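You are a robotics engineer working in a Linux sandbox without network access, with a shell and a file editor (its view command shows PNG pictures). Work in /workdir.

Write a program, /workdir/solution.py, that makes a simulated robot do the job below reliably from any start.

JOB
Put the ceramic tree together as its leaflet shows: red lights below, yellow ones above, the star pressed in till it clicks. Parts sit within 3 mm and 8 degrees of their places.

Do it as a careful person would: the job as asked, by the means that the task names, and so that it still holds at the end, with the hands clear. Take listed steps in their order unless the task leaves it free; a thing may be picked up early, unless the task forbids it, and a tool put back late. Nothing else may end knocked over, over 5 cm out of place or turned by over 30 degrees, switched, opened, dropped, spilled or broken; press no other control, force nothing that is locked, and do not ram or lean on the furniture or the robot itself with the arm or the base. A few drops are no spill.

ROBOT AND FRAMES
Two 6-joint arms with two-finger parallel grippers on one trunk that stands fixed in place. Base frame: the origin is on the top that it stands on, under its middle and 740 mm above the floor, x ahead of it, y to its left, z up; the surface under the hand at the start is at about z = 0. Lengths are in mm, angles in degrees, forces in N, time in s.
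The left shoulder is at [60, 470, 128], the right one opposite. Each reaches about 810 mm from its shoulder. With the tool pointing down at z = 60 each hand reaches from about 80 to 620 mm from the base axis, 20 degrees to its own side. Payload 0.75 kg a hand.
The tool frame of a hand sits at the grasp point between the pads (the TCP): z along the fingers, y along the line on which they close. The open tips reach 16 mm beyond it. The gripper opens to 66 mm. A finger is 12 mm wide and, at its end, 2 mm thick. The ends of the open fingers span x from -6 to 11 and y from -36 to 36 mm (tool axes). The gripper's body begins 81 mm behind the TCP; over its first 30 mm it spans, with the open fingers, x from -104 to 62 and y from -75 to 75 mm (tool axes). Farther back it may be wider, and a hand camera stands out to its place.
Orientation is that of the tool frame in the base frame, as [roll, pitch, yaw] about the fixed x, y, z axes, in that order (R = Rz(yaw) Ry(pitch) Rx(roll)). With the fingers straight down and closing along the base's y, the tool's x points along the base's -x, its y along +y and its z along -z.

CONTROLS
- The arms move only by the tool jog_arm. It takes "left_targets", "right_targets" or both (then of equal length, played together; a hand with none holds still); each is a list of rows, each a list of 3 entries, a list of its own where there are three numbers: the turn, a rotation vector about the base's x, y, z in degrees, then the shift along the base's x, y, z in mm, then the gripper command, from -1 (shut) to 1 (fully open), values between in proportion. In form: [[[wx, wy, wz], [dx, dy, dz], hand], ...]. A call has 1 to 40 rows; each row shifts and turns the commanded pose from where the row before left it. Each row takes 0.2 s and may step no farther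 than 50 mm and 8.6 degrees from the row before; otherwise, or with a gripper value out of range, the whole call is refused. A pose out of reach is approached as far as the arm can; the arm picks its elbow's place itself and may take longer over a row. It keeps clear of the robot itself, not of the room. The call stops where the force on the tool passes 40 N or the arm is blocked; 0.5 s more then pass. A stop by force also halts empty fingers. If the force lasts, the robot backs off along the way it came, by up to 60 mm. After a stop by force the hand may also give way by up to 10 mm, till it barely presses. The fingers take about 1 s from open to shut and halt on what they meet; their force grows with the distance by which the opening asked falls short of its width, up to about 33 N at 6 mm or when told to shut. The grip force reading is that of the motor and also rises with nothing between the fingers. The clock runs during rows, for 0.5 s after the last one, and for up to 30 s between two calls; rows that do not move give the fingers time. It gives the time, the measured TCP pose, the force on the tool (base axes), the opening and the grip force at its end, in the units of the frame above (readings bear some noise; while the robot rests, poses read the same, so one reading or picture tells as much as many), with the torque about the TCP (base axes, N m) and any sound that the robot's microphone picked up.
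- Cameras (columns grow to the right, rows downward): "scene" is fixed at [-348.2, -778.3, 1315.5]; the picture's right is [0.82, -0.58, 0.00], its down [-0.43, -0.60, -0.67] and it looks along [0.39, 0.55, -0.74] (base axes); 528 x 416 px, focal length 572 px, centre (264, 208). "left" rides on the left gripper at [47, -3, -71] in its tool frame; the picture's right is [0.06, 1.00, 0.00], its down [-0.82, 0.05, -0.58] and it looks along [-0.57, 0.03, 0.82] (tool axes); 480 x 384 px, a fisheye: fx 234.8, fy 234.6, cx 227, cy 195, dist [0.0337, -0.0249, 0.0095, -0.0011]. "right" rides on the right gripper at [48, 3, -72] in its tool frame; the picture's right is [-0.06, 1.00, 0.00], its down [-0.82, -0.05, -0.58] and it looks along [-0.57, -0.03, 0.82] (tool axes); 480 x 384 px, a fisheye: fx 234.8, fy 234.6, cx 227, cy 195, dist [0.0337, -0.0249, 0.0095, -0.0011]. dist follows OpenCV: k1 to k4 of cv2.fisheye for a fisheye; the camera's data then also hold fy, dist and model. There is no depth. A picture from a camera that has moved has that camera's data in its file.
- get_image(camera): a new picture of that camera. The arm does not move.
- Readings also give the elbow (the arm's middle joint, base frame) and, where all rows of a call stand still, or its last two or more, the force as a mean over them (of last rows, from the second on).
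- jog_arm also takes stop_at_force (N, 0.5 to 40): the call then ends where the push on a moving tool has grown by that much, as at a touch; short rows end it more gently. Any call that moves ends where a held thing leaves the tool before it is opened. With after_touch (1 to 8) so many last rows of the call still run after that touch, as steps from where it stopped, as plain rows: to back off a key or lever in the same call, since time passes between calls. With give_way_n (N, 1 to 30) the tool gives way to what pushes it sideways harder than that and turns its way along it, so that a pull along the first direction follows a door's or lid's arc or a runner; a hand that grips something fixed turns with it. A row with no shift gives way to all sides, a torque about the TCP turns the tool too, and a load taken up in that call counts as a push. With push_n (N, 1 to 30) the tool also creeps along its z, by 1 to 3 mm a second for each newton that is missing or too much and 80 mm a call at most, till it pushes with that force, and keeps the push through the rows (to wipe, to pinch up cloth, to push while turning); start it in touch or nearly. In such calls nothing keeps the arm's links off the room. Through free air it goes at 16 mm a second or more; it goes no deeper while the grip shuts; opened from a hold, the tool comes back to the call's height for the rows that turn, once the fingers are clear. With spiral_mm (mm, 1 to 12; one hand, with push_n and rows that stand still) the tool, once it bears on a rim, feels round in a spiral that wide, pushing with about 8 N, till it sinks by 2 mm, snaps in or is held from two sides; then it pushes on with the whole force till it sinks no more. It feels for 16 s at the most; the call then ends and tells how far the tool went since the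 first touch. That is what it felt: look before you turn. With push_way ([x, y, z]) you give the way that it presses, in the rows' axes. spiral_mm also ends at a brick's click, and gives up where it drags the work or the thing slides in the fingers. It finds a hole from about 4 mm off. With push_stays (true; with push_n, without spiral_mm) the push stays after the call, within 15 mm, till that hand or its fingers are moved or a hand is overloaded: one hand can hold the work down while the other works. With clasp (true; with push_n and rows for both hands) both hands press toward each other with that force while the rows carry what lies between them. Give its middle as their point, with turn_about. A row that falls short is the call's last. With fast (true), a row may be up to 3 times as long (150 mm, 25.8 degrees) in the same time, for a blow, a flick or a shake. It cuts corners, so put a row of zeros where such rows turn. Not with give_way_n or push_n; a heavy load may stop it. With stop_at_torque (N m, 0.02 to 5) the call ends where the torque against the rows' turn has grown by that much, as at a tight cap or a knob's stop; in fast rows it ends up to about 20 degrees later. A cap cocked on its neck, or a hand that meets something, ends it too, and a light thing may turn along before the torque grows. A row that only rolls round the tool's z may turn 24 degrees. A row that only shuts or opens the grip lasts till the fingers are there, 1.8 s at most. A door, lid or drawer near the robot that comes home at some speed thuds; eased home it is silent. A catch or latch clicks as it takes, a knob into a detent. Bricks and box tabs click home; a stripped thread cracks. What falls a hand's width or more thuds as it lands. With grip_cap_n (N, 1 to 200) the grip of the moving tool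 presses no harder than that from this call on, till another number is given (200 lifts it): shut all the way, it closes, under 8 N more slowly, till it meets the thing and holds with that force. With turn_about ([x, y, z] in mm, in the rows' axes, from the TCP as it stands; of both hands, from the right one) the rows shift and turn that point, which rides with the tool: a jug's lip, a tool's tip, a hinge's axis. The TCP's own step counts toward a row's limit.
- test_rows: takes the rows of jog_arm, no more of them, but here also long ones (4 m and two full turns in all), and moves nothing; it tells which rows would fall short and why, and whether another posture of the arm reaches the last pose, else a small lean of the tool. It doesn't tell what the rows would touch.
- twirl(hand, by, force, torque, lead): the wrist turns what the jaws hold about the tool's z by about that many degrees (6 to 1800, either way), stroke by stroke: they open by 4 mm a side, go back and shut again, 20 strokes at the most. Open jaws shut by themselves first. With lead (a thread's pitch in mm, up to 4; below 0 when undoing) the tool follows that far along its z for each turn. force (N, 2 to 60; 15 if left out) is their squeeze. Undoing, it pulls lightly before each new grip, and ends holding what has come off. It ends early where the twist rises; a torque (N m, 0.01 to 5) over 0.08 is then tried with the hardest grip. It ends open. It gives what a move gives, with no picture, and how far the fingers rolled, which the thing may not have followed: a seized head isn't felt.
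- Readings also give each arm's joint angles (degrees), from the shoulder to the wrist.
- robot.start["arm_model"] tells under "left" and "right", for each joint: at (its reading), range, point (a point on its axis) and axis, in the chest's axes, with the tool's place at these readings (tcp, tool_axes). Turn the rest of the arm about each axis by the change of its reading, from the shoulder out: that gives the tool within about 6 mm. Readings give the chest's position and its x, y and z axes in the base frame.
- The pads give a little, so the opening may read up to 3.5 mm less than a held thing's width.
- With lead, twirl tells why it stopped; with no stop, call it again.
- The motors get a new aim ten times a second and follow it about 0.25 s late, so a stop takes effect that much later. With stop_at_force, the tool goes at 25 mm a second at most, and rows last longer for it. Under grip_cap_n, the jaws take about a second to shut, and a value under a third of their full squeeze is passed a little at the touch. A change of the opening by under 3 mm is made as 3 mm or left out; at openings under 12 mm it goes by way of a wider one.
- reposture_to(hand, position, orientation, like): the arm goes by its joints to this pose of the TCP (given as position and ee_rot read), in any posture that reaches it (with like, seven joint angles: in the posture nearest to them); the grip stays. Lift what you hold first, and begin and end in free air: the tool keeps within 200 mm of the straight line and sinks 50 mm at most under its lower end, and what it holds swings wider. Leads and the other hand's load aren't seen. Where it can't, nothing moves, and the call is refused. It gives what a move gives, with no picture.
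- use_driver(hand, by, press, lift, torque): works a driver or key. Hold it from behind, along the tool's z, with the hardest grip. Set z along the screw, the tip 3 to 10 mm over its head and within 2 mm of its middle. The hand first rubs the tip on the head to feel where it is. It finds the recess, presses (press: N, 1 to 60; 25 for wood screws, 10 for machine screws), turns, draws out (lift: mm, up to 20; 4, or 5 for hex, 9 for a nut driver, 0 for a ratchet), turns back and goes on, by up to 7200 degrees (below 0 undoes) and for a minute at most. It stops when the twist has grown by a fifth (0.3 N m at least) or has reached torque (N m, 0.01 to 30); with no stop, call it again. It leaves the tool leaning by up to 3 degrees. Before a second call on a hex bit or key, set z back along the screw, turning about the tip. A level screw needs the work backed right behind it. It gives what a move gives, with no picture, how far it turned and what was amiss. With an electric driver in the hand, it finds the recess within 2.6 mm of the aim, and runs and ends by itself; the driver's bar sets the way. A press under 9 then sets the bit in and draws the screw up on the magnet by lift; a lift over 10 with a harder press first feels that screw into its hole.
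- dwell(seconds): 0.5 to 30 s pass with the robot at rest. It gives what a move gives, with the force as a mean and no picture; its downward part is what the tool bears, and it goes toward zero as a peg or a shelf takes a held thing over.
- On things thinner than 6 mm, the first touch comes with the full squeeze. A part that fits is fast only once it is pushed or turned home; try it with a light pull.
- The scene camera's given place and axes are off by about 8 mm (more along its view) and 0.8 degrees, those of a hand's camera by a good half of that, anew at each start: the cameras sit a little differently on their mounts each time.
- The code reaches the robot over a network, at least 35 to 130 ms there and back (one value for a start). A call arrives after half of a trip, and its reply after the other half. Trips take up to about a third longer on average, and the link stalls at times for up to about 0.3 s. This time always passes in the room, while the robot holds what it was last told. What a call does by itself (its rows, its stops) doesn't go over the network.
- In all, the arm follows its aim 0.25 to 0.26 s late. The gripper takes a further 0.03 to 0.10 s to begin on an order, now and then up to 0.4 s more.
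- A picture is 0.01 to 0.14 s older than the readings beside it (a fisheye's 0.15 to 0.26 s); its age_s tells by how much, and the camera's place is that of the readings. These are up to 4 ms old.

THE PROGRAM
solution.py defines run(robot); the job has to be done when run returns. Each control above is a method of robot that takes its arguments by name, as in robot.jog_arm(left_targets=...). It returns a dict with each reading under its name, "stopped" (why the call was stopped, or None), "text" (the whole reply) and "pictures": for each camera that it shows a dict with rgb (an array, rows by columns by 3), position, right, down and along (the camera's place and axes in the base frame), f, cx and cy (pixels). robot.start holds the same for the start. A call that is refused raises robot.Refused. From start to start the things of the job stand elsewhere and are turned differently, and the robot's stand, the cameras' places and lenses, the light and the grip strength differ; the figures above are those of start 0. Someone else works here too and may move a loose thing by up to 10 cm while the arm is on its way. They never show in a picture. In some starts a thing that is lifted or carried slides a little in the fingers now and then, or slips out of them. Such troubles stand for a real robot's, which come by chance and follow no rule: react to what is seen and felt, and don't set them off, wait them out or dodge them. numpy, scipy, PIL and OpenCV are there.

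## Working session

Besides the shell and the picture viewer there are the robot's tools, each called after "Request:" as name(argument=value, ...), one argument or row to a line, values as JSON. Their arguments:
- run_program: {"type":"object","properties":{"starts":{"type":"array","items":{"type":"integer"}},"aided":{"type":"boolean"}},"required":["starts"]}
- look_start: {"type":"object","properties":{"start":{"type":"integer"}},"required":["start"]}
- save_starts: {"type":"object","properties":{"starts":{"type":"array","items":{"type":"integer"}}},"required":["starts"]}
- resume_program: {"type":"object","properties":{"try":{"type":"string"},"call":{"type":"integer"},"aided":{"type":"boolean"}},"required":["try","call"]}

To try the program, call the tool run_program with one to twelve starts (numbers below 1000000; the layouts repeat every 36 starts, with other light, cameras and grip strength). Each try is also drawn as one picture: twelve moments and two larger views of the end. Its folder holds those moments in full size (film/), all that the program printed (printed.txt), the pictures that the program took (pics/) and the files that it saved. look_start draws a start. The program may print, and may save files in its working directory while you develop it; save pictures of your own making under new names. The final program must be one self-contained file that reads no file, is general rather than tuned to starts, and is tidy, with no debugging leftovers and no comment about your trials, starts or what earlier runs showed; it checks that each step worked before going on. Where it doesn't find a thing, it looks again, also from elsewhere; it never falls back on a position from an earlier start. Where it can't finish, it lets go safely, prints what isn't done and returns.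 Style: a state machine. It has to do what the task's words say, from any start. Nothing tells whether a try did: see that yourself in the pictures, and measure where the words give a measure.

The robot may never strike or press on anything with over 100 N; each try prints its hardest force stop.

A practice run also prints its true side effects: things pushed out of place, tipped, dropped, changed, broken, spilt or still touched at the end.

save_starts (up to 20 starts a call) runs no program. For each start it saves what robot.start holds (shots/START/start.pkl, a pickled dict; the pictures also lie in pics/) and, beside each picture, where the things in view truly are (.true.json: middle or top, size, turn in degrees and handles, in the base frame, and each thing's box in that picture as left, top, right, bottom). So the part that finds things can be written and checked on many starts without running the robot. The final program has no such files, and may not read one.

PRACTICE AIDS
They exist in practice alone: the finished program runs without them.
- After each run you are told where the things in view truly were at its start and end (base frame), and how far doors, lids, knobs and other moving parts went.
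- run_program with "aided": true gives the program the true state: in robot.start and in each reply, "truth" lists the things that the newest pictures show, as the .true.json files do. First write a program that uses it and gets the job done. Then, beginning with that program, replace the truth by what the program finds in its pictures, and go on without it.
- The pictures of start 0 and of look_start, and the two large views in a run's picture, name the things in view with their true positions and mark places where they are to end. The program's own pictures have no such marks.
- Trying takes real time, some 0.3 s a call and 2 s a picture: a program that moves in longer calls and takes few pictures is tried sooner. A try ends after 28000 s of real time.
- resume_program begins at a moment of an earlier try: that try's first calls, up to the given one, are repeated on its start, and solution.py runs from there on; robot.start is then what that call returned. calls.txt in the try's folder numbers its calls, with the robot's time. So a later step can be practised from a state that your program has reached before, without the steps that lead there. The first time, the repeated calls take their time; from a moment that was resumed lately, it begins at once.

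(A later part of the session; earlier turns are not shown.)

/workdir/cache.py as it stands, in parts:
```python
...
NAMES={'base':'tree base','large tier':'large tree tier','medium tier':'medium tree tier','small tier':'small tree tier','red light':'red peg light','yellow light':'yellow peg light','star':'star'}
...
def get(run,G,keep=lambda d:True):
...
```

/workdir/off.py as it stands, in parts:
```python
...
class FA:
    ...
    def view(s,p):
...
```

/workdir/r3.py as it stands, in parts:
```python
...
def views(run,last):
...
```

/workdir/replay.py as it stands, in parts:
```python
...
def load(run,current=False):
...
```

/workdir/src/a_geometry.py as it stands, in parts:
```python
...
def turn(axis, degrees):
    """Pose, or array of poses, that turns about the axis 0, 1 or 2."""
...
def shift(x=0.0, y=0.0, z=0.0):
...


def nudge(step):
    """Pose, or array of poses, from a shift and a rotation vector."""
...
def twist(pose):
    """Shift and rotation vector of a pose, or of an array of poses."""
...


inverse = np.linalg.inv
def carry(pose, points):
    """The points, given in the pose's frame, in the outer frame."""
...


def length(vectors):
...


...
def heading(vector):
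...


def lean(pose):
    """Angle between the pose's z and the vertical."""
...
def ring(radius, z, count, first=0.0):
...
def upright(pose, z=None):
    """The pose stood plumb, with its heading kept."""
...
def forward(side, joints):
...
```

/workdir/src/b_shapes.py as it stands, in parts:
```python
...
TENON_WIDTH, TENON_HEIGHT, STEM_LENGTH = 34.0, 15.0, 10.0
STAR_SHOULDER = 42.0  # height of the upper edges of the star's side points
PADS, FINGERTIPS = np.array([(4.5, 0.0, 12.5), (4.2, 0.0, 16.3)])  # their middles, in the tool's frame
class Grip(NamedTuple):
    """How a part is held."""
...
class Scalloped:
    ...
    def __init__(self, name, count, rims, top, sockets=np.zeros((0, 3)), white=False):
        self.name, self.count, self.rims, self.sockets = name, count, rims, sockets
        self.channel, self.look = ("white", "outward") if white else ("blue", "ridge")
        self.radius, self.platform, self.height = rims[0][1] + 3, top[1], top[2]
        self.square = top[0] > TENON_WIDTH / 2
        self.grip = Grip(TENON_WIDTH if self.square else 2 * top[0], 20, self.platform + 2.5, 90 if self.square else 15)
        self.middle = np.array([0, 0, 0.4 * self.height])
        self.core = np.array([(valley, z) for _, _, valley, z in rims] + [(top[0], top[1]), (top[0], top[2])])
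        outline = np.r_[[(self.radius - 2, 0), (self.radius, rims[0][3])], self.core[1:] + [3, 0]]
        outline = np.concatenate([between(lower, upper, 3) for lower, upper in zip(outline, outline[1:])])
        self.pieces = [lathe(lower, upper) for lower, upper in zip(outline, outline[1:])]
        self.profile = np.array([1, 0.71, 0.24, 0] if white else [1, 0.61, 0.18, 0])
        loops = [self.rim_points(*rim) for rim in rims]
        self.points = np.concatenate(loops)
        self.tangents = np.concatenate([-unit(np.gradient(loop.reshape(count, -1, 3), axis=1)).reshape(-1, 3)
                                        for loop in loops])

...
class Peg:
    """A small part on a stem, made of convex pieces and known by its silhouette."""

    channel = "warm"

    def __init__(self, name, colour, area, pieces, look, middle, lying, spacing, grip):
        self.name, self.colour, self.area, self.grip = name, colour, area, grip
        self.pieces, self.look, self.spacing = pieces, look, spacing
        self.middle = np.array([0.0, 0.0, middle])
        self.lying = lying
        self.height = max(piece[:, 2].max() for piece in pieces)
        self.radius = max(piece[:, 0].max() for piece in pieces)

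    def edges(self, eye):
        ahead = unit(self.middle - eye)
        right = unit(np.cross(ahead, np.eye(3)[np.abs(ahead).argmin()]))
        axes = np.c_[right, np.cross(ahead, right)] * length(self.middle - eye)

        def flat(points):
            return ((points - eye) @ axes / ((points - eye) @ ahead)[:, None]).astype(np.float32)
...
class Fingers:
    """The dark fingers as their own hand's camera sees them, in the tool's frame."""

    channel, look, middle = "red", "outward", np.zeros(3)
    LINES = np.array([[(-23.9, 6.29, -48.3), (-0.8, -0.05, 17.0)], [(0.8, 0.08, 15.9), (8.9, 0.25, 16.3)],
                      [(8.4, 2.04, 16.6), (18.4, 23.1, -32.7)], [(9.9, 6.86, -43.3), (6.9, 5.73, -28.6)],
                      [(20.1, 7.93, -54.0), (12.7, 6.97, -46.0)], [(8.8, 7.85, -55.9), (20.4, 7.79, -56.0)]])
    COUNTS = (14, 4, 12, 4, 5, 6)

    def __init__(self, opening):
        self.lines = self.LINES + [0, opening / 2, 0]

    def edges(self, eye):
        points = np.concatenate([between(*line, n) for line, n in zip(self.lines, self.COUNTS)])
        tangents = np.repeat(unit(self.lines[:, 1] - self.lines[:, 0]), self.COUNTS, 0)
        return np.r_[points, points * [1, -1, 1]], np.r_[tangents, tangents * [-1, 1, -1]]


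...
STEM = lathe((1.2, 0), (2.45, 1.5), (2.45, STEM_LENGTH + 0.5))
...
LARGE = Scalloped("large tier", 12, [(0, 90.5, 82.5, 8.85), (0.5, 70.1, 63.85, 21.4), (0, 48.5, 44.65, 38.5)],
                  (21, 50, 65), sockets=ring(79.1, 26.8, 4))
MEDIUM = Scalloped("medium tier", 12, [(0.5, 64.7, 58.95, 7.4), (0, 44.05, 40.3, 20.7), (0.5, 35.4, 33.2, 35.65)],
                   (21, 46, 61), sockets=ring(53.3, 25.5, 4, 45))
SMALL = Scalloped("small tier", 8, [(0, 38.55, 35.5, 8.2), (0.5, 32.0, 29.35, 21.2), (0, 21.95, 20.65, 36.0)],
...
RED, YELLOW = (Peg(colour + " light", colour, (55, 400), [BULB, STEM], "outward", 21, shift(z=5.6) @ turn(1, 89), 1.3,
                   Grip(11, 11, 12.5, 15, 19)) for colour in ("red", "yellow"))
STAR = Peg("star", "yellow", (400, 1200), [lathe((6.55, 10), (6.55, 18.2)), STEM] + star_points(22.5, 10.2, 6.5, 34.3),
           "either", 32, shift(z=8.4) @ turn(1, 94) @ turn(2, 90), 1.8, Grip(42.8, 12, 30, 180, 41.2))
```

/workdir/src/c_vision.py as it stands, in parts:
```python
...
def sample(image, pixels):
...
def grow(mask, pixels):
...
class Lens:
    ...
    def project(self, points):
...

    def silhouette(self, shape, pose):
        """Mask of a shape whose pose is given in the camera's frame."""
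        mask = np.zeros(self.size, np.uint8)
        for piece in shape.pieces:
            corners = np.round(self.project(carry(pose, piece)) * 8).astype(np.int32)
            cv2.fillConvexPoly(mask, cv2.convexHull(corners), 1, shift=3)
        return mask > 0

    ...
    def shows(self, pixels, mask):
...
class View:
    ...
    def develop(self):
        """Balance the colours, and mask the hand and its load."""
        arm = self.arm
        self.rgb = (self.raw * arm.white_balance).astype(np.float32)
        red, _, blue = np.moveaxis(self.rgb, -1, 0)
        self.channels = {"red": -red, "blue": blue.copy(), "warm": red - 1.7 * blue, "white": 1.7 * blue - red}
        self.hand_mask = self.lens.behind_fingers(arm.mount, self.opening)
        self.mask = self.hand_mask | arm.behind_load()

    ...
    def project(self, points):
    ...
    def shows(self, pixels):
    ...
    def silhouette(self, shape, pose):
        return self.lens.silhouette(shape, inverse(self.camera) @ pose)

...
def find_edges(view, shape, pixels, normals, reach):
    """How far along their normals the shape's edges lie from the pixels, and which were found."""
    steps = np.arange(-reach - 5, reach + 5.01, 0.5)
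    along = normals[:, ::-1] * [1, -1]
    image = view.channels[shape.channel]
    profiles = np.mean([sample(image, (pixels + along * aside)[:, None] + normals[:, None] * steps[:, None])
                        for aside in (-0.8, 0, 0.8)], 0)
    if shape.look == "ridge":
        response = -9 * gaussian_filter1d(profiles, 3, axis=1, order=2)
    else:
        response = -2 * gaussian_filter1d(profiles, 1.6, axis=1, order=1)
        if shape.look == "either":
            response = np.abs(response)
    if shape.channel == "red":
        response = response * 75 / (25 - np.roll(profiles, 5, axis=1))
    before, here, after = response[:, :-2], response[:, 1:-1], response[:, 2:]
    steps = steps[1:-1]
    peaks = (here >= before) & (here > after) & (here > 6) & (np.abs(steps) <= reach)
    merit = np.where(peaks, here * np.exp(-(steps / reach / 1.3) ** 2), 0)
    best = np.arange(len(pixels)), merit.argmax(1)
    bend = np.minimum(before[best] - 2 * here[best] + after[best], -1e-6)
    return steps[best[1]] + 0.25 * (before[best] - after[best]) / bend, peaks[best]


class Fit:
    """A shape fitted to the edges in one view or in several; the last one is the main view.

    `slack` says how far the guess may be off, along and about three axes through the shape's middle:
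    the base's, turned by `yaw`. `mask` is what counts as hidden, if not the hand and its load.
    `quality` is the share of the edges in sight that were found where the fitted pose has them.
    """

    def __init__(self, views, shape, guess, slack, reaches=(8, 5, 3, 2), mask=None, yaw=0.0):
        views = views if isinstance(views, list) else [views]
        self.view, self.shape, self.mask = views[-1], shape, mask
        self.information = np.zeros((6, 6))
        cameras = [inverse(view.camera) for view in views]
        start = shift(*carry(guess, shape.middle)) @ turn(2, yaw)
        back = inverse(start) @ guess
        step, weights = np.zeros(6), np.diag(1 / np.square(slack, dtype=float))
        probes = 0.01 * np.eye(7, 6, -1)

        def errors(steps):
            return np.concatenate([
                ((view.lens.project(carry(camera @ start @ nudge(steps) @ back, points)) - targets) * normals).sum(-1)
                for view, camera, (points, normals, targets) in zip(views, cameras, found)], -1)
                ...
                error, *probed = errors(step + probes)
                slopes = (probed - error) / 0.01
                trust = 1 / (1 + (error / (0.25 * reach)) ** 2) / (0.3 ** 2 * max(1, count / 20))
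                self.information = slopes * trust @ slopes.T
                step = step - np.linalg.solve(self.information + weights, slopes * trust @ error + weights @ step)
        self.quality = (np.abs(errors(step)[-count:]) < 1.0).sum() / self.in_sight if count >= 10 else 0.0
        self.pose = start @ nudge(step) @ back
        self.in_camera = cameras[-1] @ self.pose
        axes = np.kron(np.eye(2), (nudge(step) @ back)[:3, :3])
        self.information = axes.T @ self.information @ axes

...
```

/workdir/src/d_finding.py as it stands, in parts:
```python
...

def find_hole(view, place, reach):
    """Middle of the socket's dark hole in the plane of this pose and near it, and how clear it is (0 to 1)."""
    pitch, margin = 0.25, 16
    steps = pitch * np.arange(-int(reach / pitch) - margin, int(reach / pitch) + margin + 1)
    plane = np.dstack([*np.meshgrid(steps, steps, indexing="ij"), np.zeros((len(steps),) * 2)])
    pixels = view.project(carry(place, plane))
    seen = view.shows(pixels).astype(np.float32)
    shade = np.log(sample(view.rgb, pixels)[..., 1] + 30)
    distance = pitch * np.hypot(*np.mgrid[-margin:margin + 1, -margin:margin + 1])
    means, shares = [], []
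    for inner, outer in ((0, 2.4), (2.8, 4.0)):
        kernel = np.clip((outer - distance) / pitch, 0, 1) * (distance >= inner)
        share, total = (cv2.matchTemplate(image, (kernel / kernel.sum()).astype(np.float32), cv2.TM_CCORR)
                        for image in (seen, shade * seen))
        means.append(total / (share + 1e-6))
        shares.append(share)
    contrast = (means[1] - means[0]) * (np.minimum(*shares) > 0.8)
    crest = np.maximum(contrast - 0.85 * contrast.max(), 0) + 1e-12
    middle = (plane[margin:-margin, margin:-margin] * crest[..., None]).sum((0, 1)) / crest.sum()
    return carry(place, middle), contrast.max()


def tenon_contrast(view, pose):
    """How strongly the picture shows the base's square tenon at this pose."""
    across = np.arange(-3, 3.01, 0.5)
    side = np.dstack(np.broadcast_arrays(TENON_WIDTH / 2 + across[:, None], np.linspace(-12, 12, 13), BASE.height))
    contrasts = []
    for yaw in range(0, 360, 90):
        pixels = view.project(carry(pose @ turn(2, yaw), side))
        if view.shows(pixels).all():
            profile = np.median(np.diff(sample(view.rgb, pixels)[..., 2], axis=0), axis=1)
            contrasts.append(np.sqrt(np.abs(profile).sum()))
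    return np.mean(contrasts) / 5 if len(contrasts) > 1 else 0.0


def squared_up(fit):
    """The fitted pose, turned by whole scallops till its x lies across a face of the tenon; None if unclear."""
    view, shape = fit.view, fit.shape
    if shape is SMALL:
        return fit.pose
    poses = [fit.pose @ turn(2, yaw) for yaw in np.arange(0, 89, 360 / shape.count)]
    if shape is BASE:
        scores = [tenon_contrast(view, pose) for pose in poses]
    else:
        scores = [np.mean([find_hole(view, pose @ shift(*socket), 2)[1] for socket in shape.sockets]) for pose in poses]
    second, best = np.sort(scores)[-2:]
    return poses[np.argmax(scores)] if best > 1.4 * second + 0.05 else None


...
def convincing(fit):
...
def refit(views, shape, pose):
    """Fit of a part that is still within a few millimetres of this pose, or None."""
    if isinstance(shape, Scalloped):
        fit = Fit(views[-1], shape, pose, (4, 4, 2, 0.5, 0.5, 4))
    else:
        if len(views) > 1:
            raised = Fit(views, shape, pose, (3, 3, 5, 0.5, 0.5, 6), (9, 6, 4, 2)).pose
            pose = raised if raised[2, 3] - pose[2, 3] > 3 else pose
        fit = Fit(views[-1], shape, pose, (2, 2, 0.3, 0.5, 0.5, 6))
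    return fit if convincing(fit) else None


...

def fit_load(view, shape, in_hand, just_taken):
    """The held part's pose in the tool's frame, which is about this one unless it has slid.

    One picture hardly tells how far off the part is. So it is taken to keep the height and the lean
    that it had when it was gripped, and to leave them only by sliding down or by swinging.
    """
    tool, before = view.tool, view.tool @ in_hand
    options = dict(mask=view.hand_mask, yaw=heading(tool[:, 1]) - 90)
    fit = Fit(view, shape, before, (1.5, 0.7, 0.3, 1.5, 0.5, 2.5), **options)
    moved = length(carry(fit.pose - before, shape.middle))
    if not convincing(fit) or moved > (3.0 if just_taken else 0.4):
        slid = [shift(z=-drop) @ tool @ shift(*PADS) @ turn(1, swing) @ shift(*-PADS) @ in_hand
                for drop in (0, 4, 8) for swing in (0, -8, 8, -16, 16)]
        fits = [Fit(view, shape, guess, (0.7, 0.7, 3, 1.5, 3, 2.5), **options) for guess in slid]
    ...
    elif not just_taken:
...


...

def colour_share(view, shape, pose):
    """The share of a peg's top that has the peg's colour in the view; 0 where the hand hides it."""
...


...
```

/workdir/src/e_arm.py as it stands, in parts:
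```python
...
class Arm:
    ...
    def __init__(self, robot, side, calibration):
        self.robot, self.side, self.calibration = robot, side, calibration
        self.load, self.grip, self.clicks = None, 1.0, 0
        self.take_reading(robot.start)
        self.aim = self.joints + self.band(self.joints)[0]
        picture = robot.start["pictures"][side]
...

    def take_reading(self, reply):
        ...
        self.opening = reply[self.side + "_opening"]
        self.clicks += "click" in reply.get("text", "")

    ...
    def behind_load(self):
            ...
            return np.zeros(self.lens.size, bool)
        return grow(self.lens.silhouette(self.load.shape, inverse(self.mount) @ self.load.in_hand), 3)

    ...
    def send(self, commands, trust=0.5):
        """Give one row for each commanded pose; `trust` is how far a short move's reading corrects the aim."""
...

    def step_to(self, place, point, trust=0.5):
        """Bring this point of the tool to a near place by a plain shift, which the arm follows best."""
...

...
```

```bash
cd /workdir; cp -r src src_v2; python3 - <<'E'
import re
def sub(f,a,b,n=1):
    s=open('src/'+f).read(); assert s.count(a)>=1,(f,a); 
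    if n==1: assert s.count(a)==1,(f,a,s.count(a))
    open('src/'+f,'w').write(s.replace(a,b))
def between_(f,a,b,new):
    s=open('src/'+f).read(); i=s.index(a); j=s.index(b,i) if b else len(s); open('src/'+f,'w').write(s[:i]+new+s[j:])

# shapes
f='b_shapes.py'
sub(f,'STAR_SHOULDER = 42.0  # height of the upper edges of the star\'s side points','STAR_SHOULDER = 49.0  # height at which fingers 20 mm apart meet the star from above')
sub(f,'''        self.profile = np.array''','''        self.hull = np.concatenate(self.pieces[:3] + self.pieces[3::3])[::3]
        self.profile = np.array''')
sub(f,'''    """A small part on a stem, made of convex pieces and known by its silhouette."""

    channel = "warm"

    def __init__(self, name, colour, area, pieces, look, middle, lying, spacing, grip):
        self.name, self.colour, self.area, self.grip = name, colour, area, grip
        self.pieces, self.look, self.spacing = pieces, look, spacing
''','''    """A small part on a stem, made of convex pieces and known by its silhouette.

    `range_error` is how much farther from the camera its tip lies in the hand than its fit tells.
    """

    def __init__(self, name, colour, area, pieces, look, middle, lying, spacing, grip, range_error):
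        self.name, self.colour, self.area, self.grip = name, colour, area, grip
        self.pieces, self.look, self.spacing, self.range_error = pieces, look, spacing, range_error
        self.channel = "ruddy" if colour == "red" else "warm"
        self.hull = np.concatenate([piece[::1 + len(piece) // 40] for piece in pieces])
''')
sub(f,'ring(79.1, 26.8, 4)','ring(79.5, 26.8, 4)')
sub(f,'ring(53.3, 25.5, 4, 45)','ring(53.7, 25.5, 4, 45)')
sub(f,'Grip(11, 11, 12.5, 15, 19))','Grip(11, 11, 12.5, 15, 19), 2.2)')
sub(f,'Grip(42.8, 12, 30, 180, 41.2))','Grip(42.8, 12, 30, 180, 41.2), 3.4)')

# vision
f='c_vision.py'
sub(f,'''    def silhouette(self, shape, pose):
        """Mask of a shape whose pose is given in the camera's frame."""
        mask = np.zeros(self.size, np.uint8)
        for piece in shape.pieces:''','''    def silhouette(self, pieces, pose):
        """Mask of convex pieces whose pose is given in the camera's frame."""
        mask = np.zeros(self.size, np.uint8)
        for piece in pieces:''')
sub(f,'self.lens.silhouette(shape, inverse','self.lens.silhouette(shape.pieces, inverse')
sub(f,'''        red, _, blue = np.moveaxis(self.rgb, -1, 0)
        self.channels = {"red": -red, "blue": blue.copy(), "warm": red - 1.7 * blue, "white": 1.7 * blue - red}''',
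'''        red, green, blue = np.moveaxis(self.rgb, -1, 0)
        self.channels = {"dark": -red, "blue": blue.copy(), "white": 1.7 * blue - red,
                         "warm": red - 1.7 * blue, "ruddy": red - 1.27 * green}''')
sub(f,'shape.channel == "red"','shape.channel == "dark"')
sub('b_shapes.py','channel, look, middle = "red"','channel, look, middle = "dark"')
sub(f,'''    the base's, turned by `yaw`. `mask` is''','''    the base's, turned by `axes`. `mask` is''')
sub(f,'mask=None, yaw=0.0):','mask=None, axes=np.eye(4)):')
sub(f,'shift(*carry(guess, shape.middle)) @ turn(2, yaw)','shift(*carry(guess, shape.middle)) @ axes')
sub(f,'''        axes = np.kron(np.eye(2), (nudge(step) @ back)[:3, :3])
        self.information = axes.T @ self.information @ axes''','''        own_axes = np.kron(np.eye(2), (nudge(step) @ back)[:3, :3])
        self.information = own_axes.T @ self.information @ own_axes''')

# finding
f='d_finding.py'
sub(f,'fit = Fit(views[-1], shape, pose, (4, 4, 2, 0.5, 0.5, 4))','fit = Fit(views[-1], shape, upright(pose), (4, 4, 2, 0.5, 0.5, 4))')
between_(f,'def fit_load','def colour_share','''def fit_new_load(view, shape, in_hand):
    """The pose in the tool's frame of a part that has just been lifted, which is about this one.

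    One picture hardly tells how far off the part is. So it is taken to have kept its height and its lean.
    """
    before = view.tool @ in_hand
    fit = Fit(view, shape, before, (1.5, 0.7, 0.3, 1.5, 0.5, 2.5), mask=view.hand_mask,
              axes=turn(2, heading(view.tool[:, 1]) - 90))
    if convincing(fit) and length(carry(fit.pose - before, shape.middle)) < 2:
        return inverse(view.tool) @ fit.pose
    return fit_load(view, shape, in_hand, view.hand_mask, play=3)


def fit_load(view, shape, in_hand, mask, play=1):
    """The held part's pose in the tool's frame: this one, unless it has clearly slid along its axis or swung."""
    tool = view.tool
    axes = (tool - shift(*tool[:3, 3]) + np.eye(4)) @ turn(1, np.degrees(np.arctan2(in_hand[0, 2], in_hand[2, 2])))

    def fits(slides, swings, slack):
        return [Fit(view, shape, tool @ shift(*PADS) @ turn(1, swing) @ shift(*-PADS) @ in_hand @ shift(z=slide),
                    np.multiply(slack, (play, play, 1, 1, 1, 1)), (6, 4, 3, 2), mask, axes)
                for slide in slides for swing in swings]

    chosen, quality = in_hand, Fit(view, shape, tool @ in_hand, np.full(6, 0.02), (2,), mask).quality
    for slides, swings, slack, gain in (((0, 4, -4, -8), (0,), (0.1, 0.3, 3, 1, 0.2, 1.5), 0.06),
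                                        ((0, -5), (0, -8, 8, -16, 16), (0.7, 0.7, 3, 1.5, 3, 2.5), 0.15),
                                        ((0, -6), np.r_[24:70:9, -24:-70:-9], (2, 0.7, 3, 1.5, 5, 2.5), 0.35)):
        if quality + gain < 1:
            best = max(fits(slides, swings, slack), key=lambda fit: fit.quality)
            if best.quality > max(quality + gain, 0.55):
                chosen, quality = inverse(tool) @ best.pose, best.quality
    return chosen


def socket_shift(view, shape, pose, socket):
    """How far this socket lies from its place, as it does where a push on its rim tips the tier; or None."""
    hinge = pose @ turn(2, heading(socket)) @ shift(TENON_WIDTH / 2 + 8)
    fits = [Fit(view, shape, hinge @ turn(1, angle) @ inverse(hinge) @ pose, (1, 1, 1, 3, 3, 1), (6, 4, 2, 2))
            for angle in (0, 3, 6, 10)]
    fit = max(fits, key=lambda fit: fit.quality)
    return carry(fit.pose - pose, socket) if fit.quality > 0.5 else None


''')
between_(f,'def find_hole','def tenon_contrast','''def hole_contrast(view, place):
    """How clearly the view shows a socket's dark hole in the plane of this pose and near it."""
    pitch, margin = 0.25, 16
    steps = pitch * np.arange(-margin - 8, margin + 9)
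    plane = np.dstack([*np.meshgrid(steps, steps, indexing="ij"), np.zeros((len(steps),) * 2)])
    pixels = view.project(carry(place, plane))
    seen = view.shows(pixels).astype(np.float32)
    shade = np.log(sample(view.rgb, pixels)[..., 1] + 30)
    distance = pitch * np.hypot(*np.mgrid[-margin:margin + 1, -margin:margin + 1])
    means, shares = [], []
    for inner, outer in ((0, 2.4), (2.8, 4.0)):
        kernel = np.clip((outer - distance) / pitch, 0, 1) * (distance >= inner)
        share, total = (cv2.matchTemplate(image, (kernel / kernel.sum()).astype(np.float32), cv2.TM_CCORR)
                        for image in (seen, shade * seen))
        means.append(total / (share + 1e-6))
        shares.append(share)
    return ((means[1] - means[0]) * (np.minimum(*shares) > 0.8)).max()


''')
sub(f,'np.mean([find_hole(view, pose @ shift(*socket), 2)[1] for','np.mean([hole_contrast(view, pose @ shift(*socket)) for')

# arm
f='e_arm.py'
sub(f,'''self.load, self.grip, self.clicks = None, 1.0, 0
''','''self.load, self.grip, self.clicks = None, 1.0, 0
        self.range_error = 0.0  # this hand's share of a held peg's range error, learnt from the pegs it has set
''')
sub(f,'''self.clicks += "click" in reply.get("text", "")''','''self.clicks += any(sound in str(reply.get("heard")) for sound in ("click", "snap"))''')
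sub(f,'self.lens.silhouette(self.load.shape, inverse','self.lens.silhouette(self.load.shape.pieces, inverse')
sub(f,'''    def step_to(self''','''    def ease_up(self, height):
        """Rise slowly, so that what the hand has tipped settles back without a jolt."""
        self.send([shift(z=z) @ forward(self.side, self.aim) for z in np.arange(0.6, height, 0.6)])

    def step_to(self''')
E
cat > a9.py <<'E'
from dev import *
from cache import get,NAMES,true_of
for run in ['019_start%s'%s for s in sys.argv[1:]]:
    for v in get(run,globals(),lambda d:d['load']):
        if v.by=='grasp':
            cur=fit_new_load(v,v.load,v.before); d=inverse(v.before)@cur; print(f"\n{run[9:]} {v.call} {v.load.name[:3]} new {carry(d,v.load.middle)-v.load.middle}",end=' '); continue
        mask=v.hand_mask
        if isinstance(v.load,Peg) and v.by=='insert' and (v.tool@cur)[2,3]<carry([p for s,p,m in v.parts if s is v.step.carrier][0],v.step.socket)[2]+20: mask=mask|grow(v.lens.silhouette([STEM],inverse(v.arm.mount)@cur),3)
        new=fit_load(v,v.load,cur,mask); q=Fit(v,v.load,v.tool@new,np.full(6,0.02),(2,),mask).quality
        print(f"{q:.2f}"[1:] if q<1 else '1',end=' ')
        if new is not cur: t=twist(inverse(cur)@new); print(f"<{v.call} {t[:3].round(1)} {length(t[3:]):.0f}>",end=' ')
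        cur=new
E
export OMP_NUM_THREADS=1 OPENBLAS_NUM_THREADS=1; (python3 a9.py 0 1 >tmp/p1 2>&1 & python3 a9.py 4 33 > tmp/p2 2>&1; wait); cat tmp/p1 tmp/p2 | sed -E 's/ +/ /g' | cut -c1-260
```

```text
0 43 lar new [-0.48 -2.81 -1.3 ] .89 .91 
0 79 red new [-0.71 0.04 -0.07] 1 <81 [0. 0.2 0.6] 1> 1 1 <93 [-0. 0. -0.] 0> 1 
0 114 red new [ 0.14 -0.39 -0.34] 1 .92 .91 <129 [ 0. -0. -0.1] 0> 1 
0 152 red new [-0. 0.25 -0.48] 1 1 1 .86 <167 [-0.2 0. -0.4] 0> 
0 190 red new [ 0.43 -0.44 -0.26] .96 <192 [-0.8 0.6 0.8] 2> .96 1 <206 [0.3 0.1 2.2] 0> .92 .92 <212 [ 0. -0.1 -0. ] 0> .89 1 <224 [0.3 0.2 0.3] 0> 
0 242 med new [0.14 0.02 0.29] .92 .94 
0 275 yel new [-0.17 0.15 0.29] .87 .80 .80 <288 [ 0.1 -0.1 -0.4] 1> .80 <290 [ 0.1 -0.1 0.2] 0> 
0 309 yel new [-0.35 -0.11 -0.3 ] .97 <312 [-0.1 -0.1 -0.1] 1> 1 .80 .90 
0 344 yel new [ 0.38 -0.19 -0.34] .87 <346 [-0.1 -0.3 1.1] 1> .81 .95 <356 [-0. -0.1 0.7] 0> .94 <359 [ 0.1 0.3 -0.6] 1> .87 1 .95 
0 392 yel new [ 0.67 -0.02 0.13] .80 <396 [-0.1 -0.2 -0.7] 0> .90 <399 [0. 0.2 0.5] 0> 1 .97 <411 [-0.1 -0. 2.8] 0> 1 .95 .97 1 .95 .95 
0 460 sma new [0.56 0.45 0.04] .89 .90 
0 502 sta new [-1.48 -0.44 -0.12] .93 .90 .85 .87 
1 42 lar new [ 0.49 -0.1 0.05] .93 <45 [-0.2 0.2 -2.5] 0> .93 
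1 79 red new [ 0.09 0.09 -0.38] .93 .96 1 1 
1 112 red new [-0.19 0.04 0.4 ] .86 .86 1 <127 [-1. -0.3 2.9] 2> 1 
1 147 red new [ 0.99 -0.31 0.01] 1 1 <152 [0. 0. 0.2] 0> 1 .94 <163 [0.1 0. 0.1] 0> 
1 184 red new [-0.19 0.09 -0.16] .95 .97 1 .92 
1 220 med new [ 0.07 -0.61 0.15] .96 <222 [ 0. -2.3 -5. ] 2> .95 
1 254 yel new [-0.07 -0.03 0.02] .82 <257 [-0. 0.2 0.2] 1> .82 .82 .82 
1 289 yel new [ 0.04 -0.03 -0.57] .86 .89 .88 .83 
1 324 yel new [-0.69 -0.45 -0.55] .78 <326 [-0.2 0.5 -0.5] 1> .78 .95 .91 <339 [3.2 0.8 1. ] 1> 
1 369 yel new [ 0.67 -0.24 -0.03] .88 <372 [ 0.1 -0. 1.7] 0> .91 .95 .95 
1 403 sma new [ 0.45 0.16 -0.04] .95 .94 
1 441 sta new [ 0.1 -0.25 -0.29] .82 .88 <447 [0.2 0.1 0. ] 1> .85 .85 .78 .82 .85 .87 .85 .83 .90 .88 <497 [ 0.3 0. -0.1] 1> .81 .79 .84 .83 .85 <526 [0.2 0. 0. ] 1> .88 <529 [-0.3 0. 0.1] 2> .78 .78 
4 42 lar new [0.38 0.03 0.22] .92 .92 
4 75 red new [ 0.99 -0.04 -0.18] .95 .86 1 1 <90 [-0. 0.1 -0. ] 0> 
4 108 red new [-0.26 -0.08 -0.24] .86 .90 .62 <121 [ 0.1 0.2 -2.5] 6> .65 <123 [ 0.5 0.2 -0.1] 1> 
4 141 red new [ 0.04 -0.01 -1.07] .88 <143 [0. 0.4 0.6] 1> 1 1 <153 [-0. -0.6 0.1] 1> 1 1 <159 [ 0. 0.4 -0.1] 1> .92 1 <168 [-0. -0.3 0.2] 1> 
4 211 red new [ 2.45 -0.74 -1.22] 1 1 .96 .91 
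4 244 med new [-0.48 -0.48 0.21] .95 .95 
4 279 yel new [ 0.03 0.1 -0.14] 1 <282 [ 0. -0. 0.1] 0> .93 1 .91 
4 315 yel new [-0.14 -0.22 -0.99] .97 <318 [ 0.1 -0. -0.4] 0> .91 1 .95 
4 351 yel new [0.32 0.02 0.1 ] .92 .92 .80 .80 
4 389 yel new [ 0.46 -0.98 -1.03] .80 .86 .77 .86 
4 427 sma new [ 0.47 -0.17 -0.16] .95 .92 .79 <443 [-0.3 1. -0.5] 1> 
4 474 sta new [ 0.12 -0.71 -0.08] .83 <477 [0.6 0.1 0.5] 1> .80 .82 .80 
33 45 lar new [ 0.38 0.33 -0.07] .92 .94 
33 78 red new [ 0.15 0.53 -0.96] .92 .92 .89 .94 
33 115 red new [ 0.41 0.14 -0.63] 1 <118 [-0. 0. 1.] 0> 1 .93 <128 [-0.1 0.2 0.1] 0> .93 
33 149 red new [ 0.22 -0.41 -1.6 ] .97 <151 [ 0.1 -0.1 -0.5] 0> .97 1 1 
33 181 red new [-0.03 -0.45 -0.61] .92 .96 1 1 
33 217 med new [ 0.15 -0.54 0.34] .92 .93 
33 250 yel new [ 0.29 0.44 -1.07] .84 <253 [ 0.2 -0.2 0.3] 0> .87 <256 [-0.3 0.3 -0.1] 1> .82 .94 <271 [-0.1 0. 0. ] 0> .94 .95 .91 <283 [-0.4 0.3 0.1] 1> 
33 301 yel new [-0.14 -0.12 -1.08] .84 .87 <306 [ 0.1 -0.1 1.6] 0> .95 .90 <318 [ 0. 0. -0.4] 0> 
33 337 yel new [-0.14 0.22 -0.54] .91 .86 1 <354 [ 0.3 0. -0. ] 0> .95 <357 [-0.3 -0.1 0.3] 0> .90 .93 .93 <375 [0.3 0.1 0.2] 0> 
33 406 yel new [ 0.4 0.25 -0.78] 1 <408 [-0.3 0.5 -0.3] 1> .83 .90 .81 
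33 439 sma new [ 0.6 0.16 -0.19] .91 .93 
33 476 sta new [ 0.16 -0.39 -0.91] .79 .85 <482 [-0.1 0. -0.1] 0> .89 .86 .86 .88 .83 .17 .19 .19 .17 .54 <505 [ 2.1 -30.8 10.2] 38> 
33 529 sta new [-0.1 -0.15 -0.18] .86 .88 .84 .84 
```

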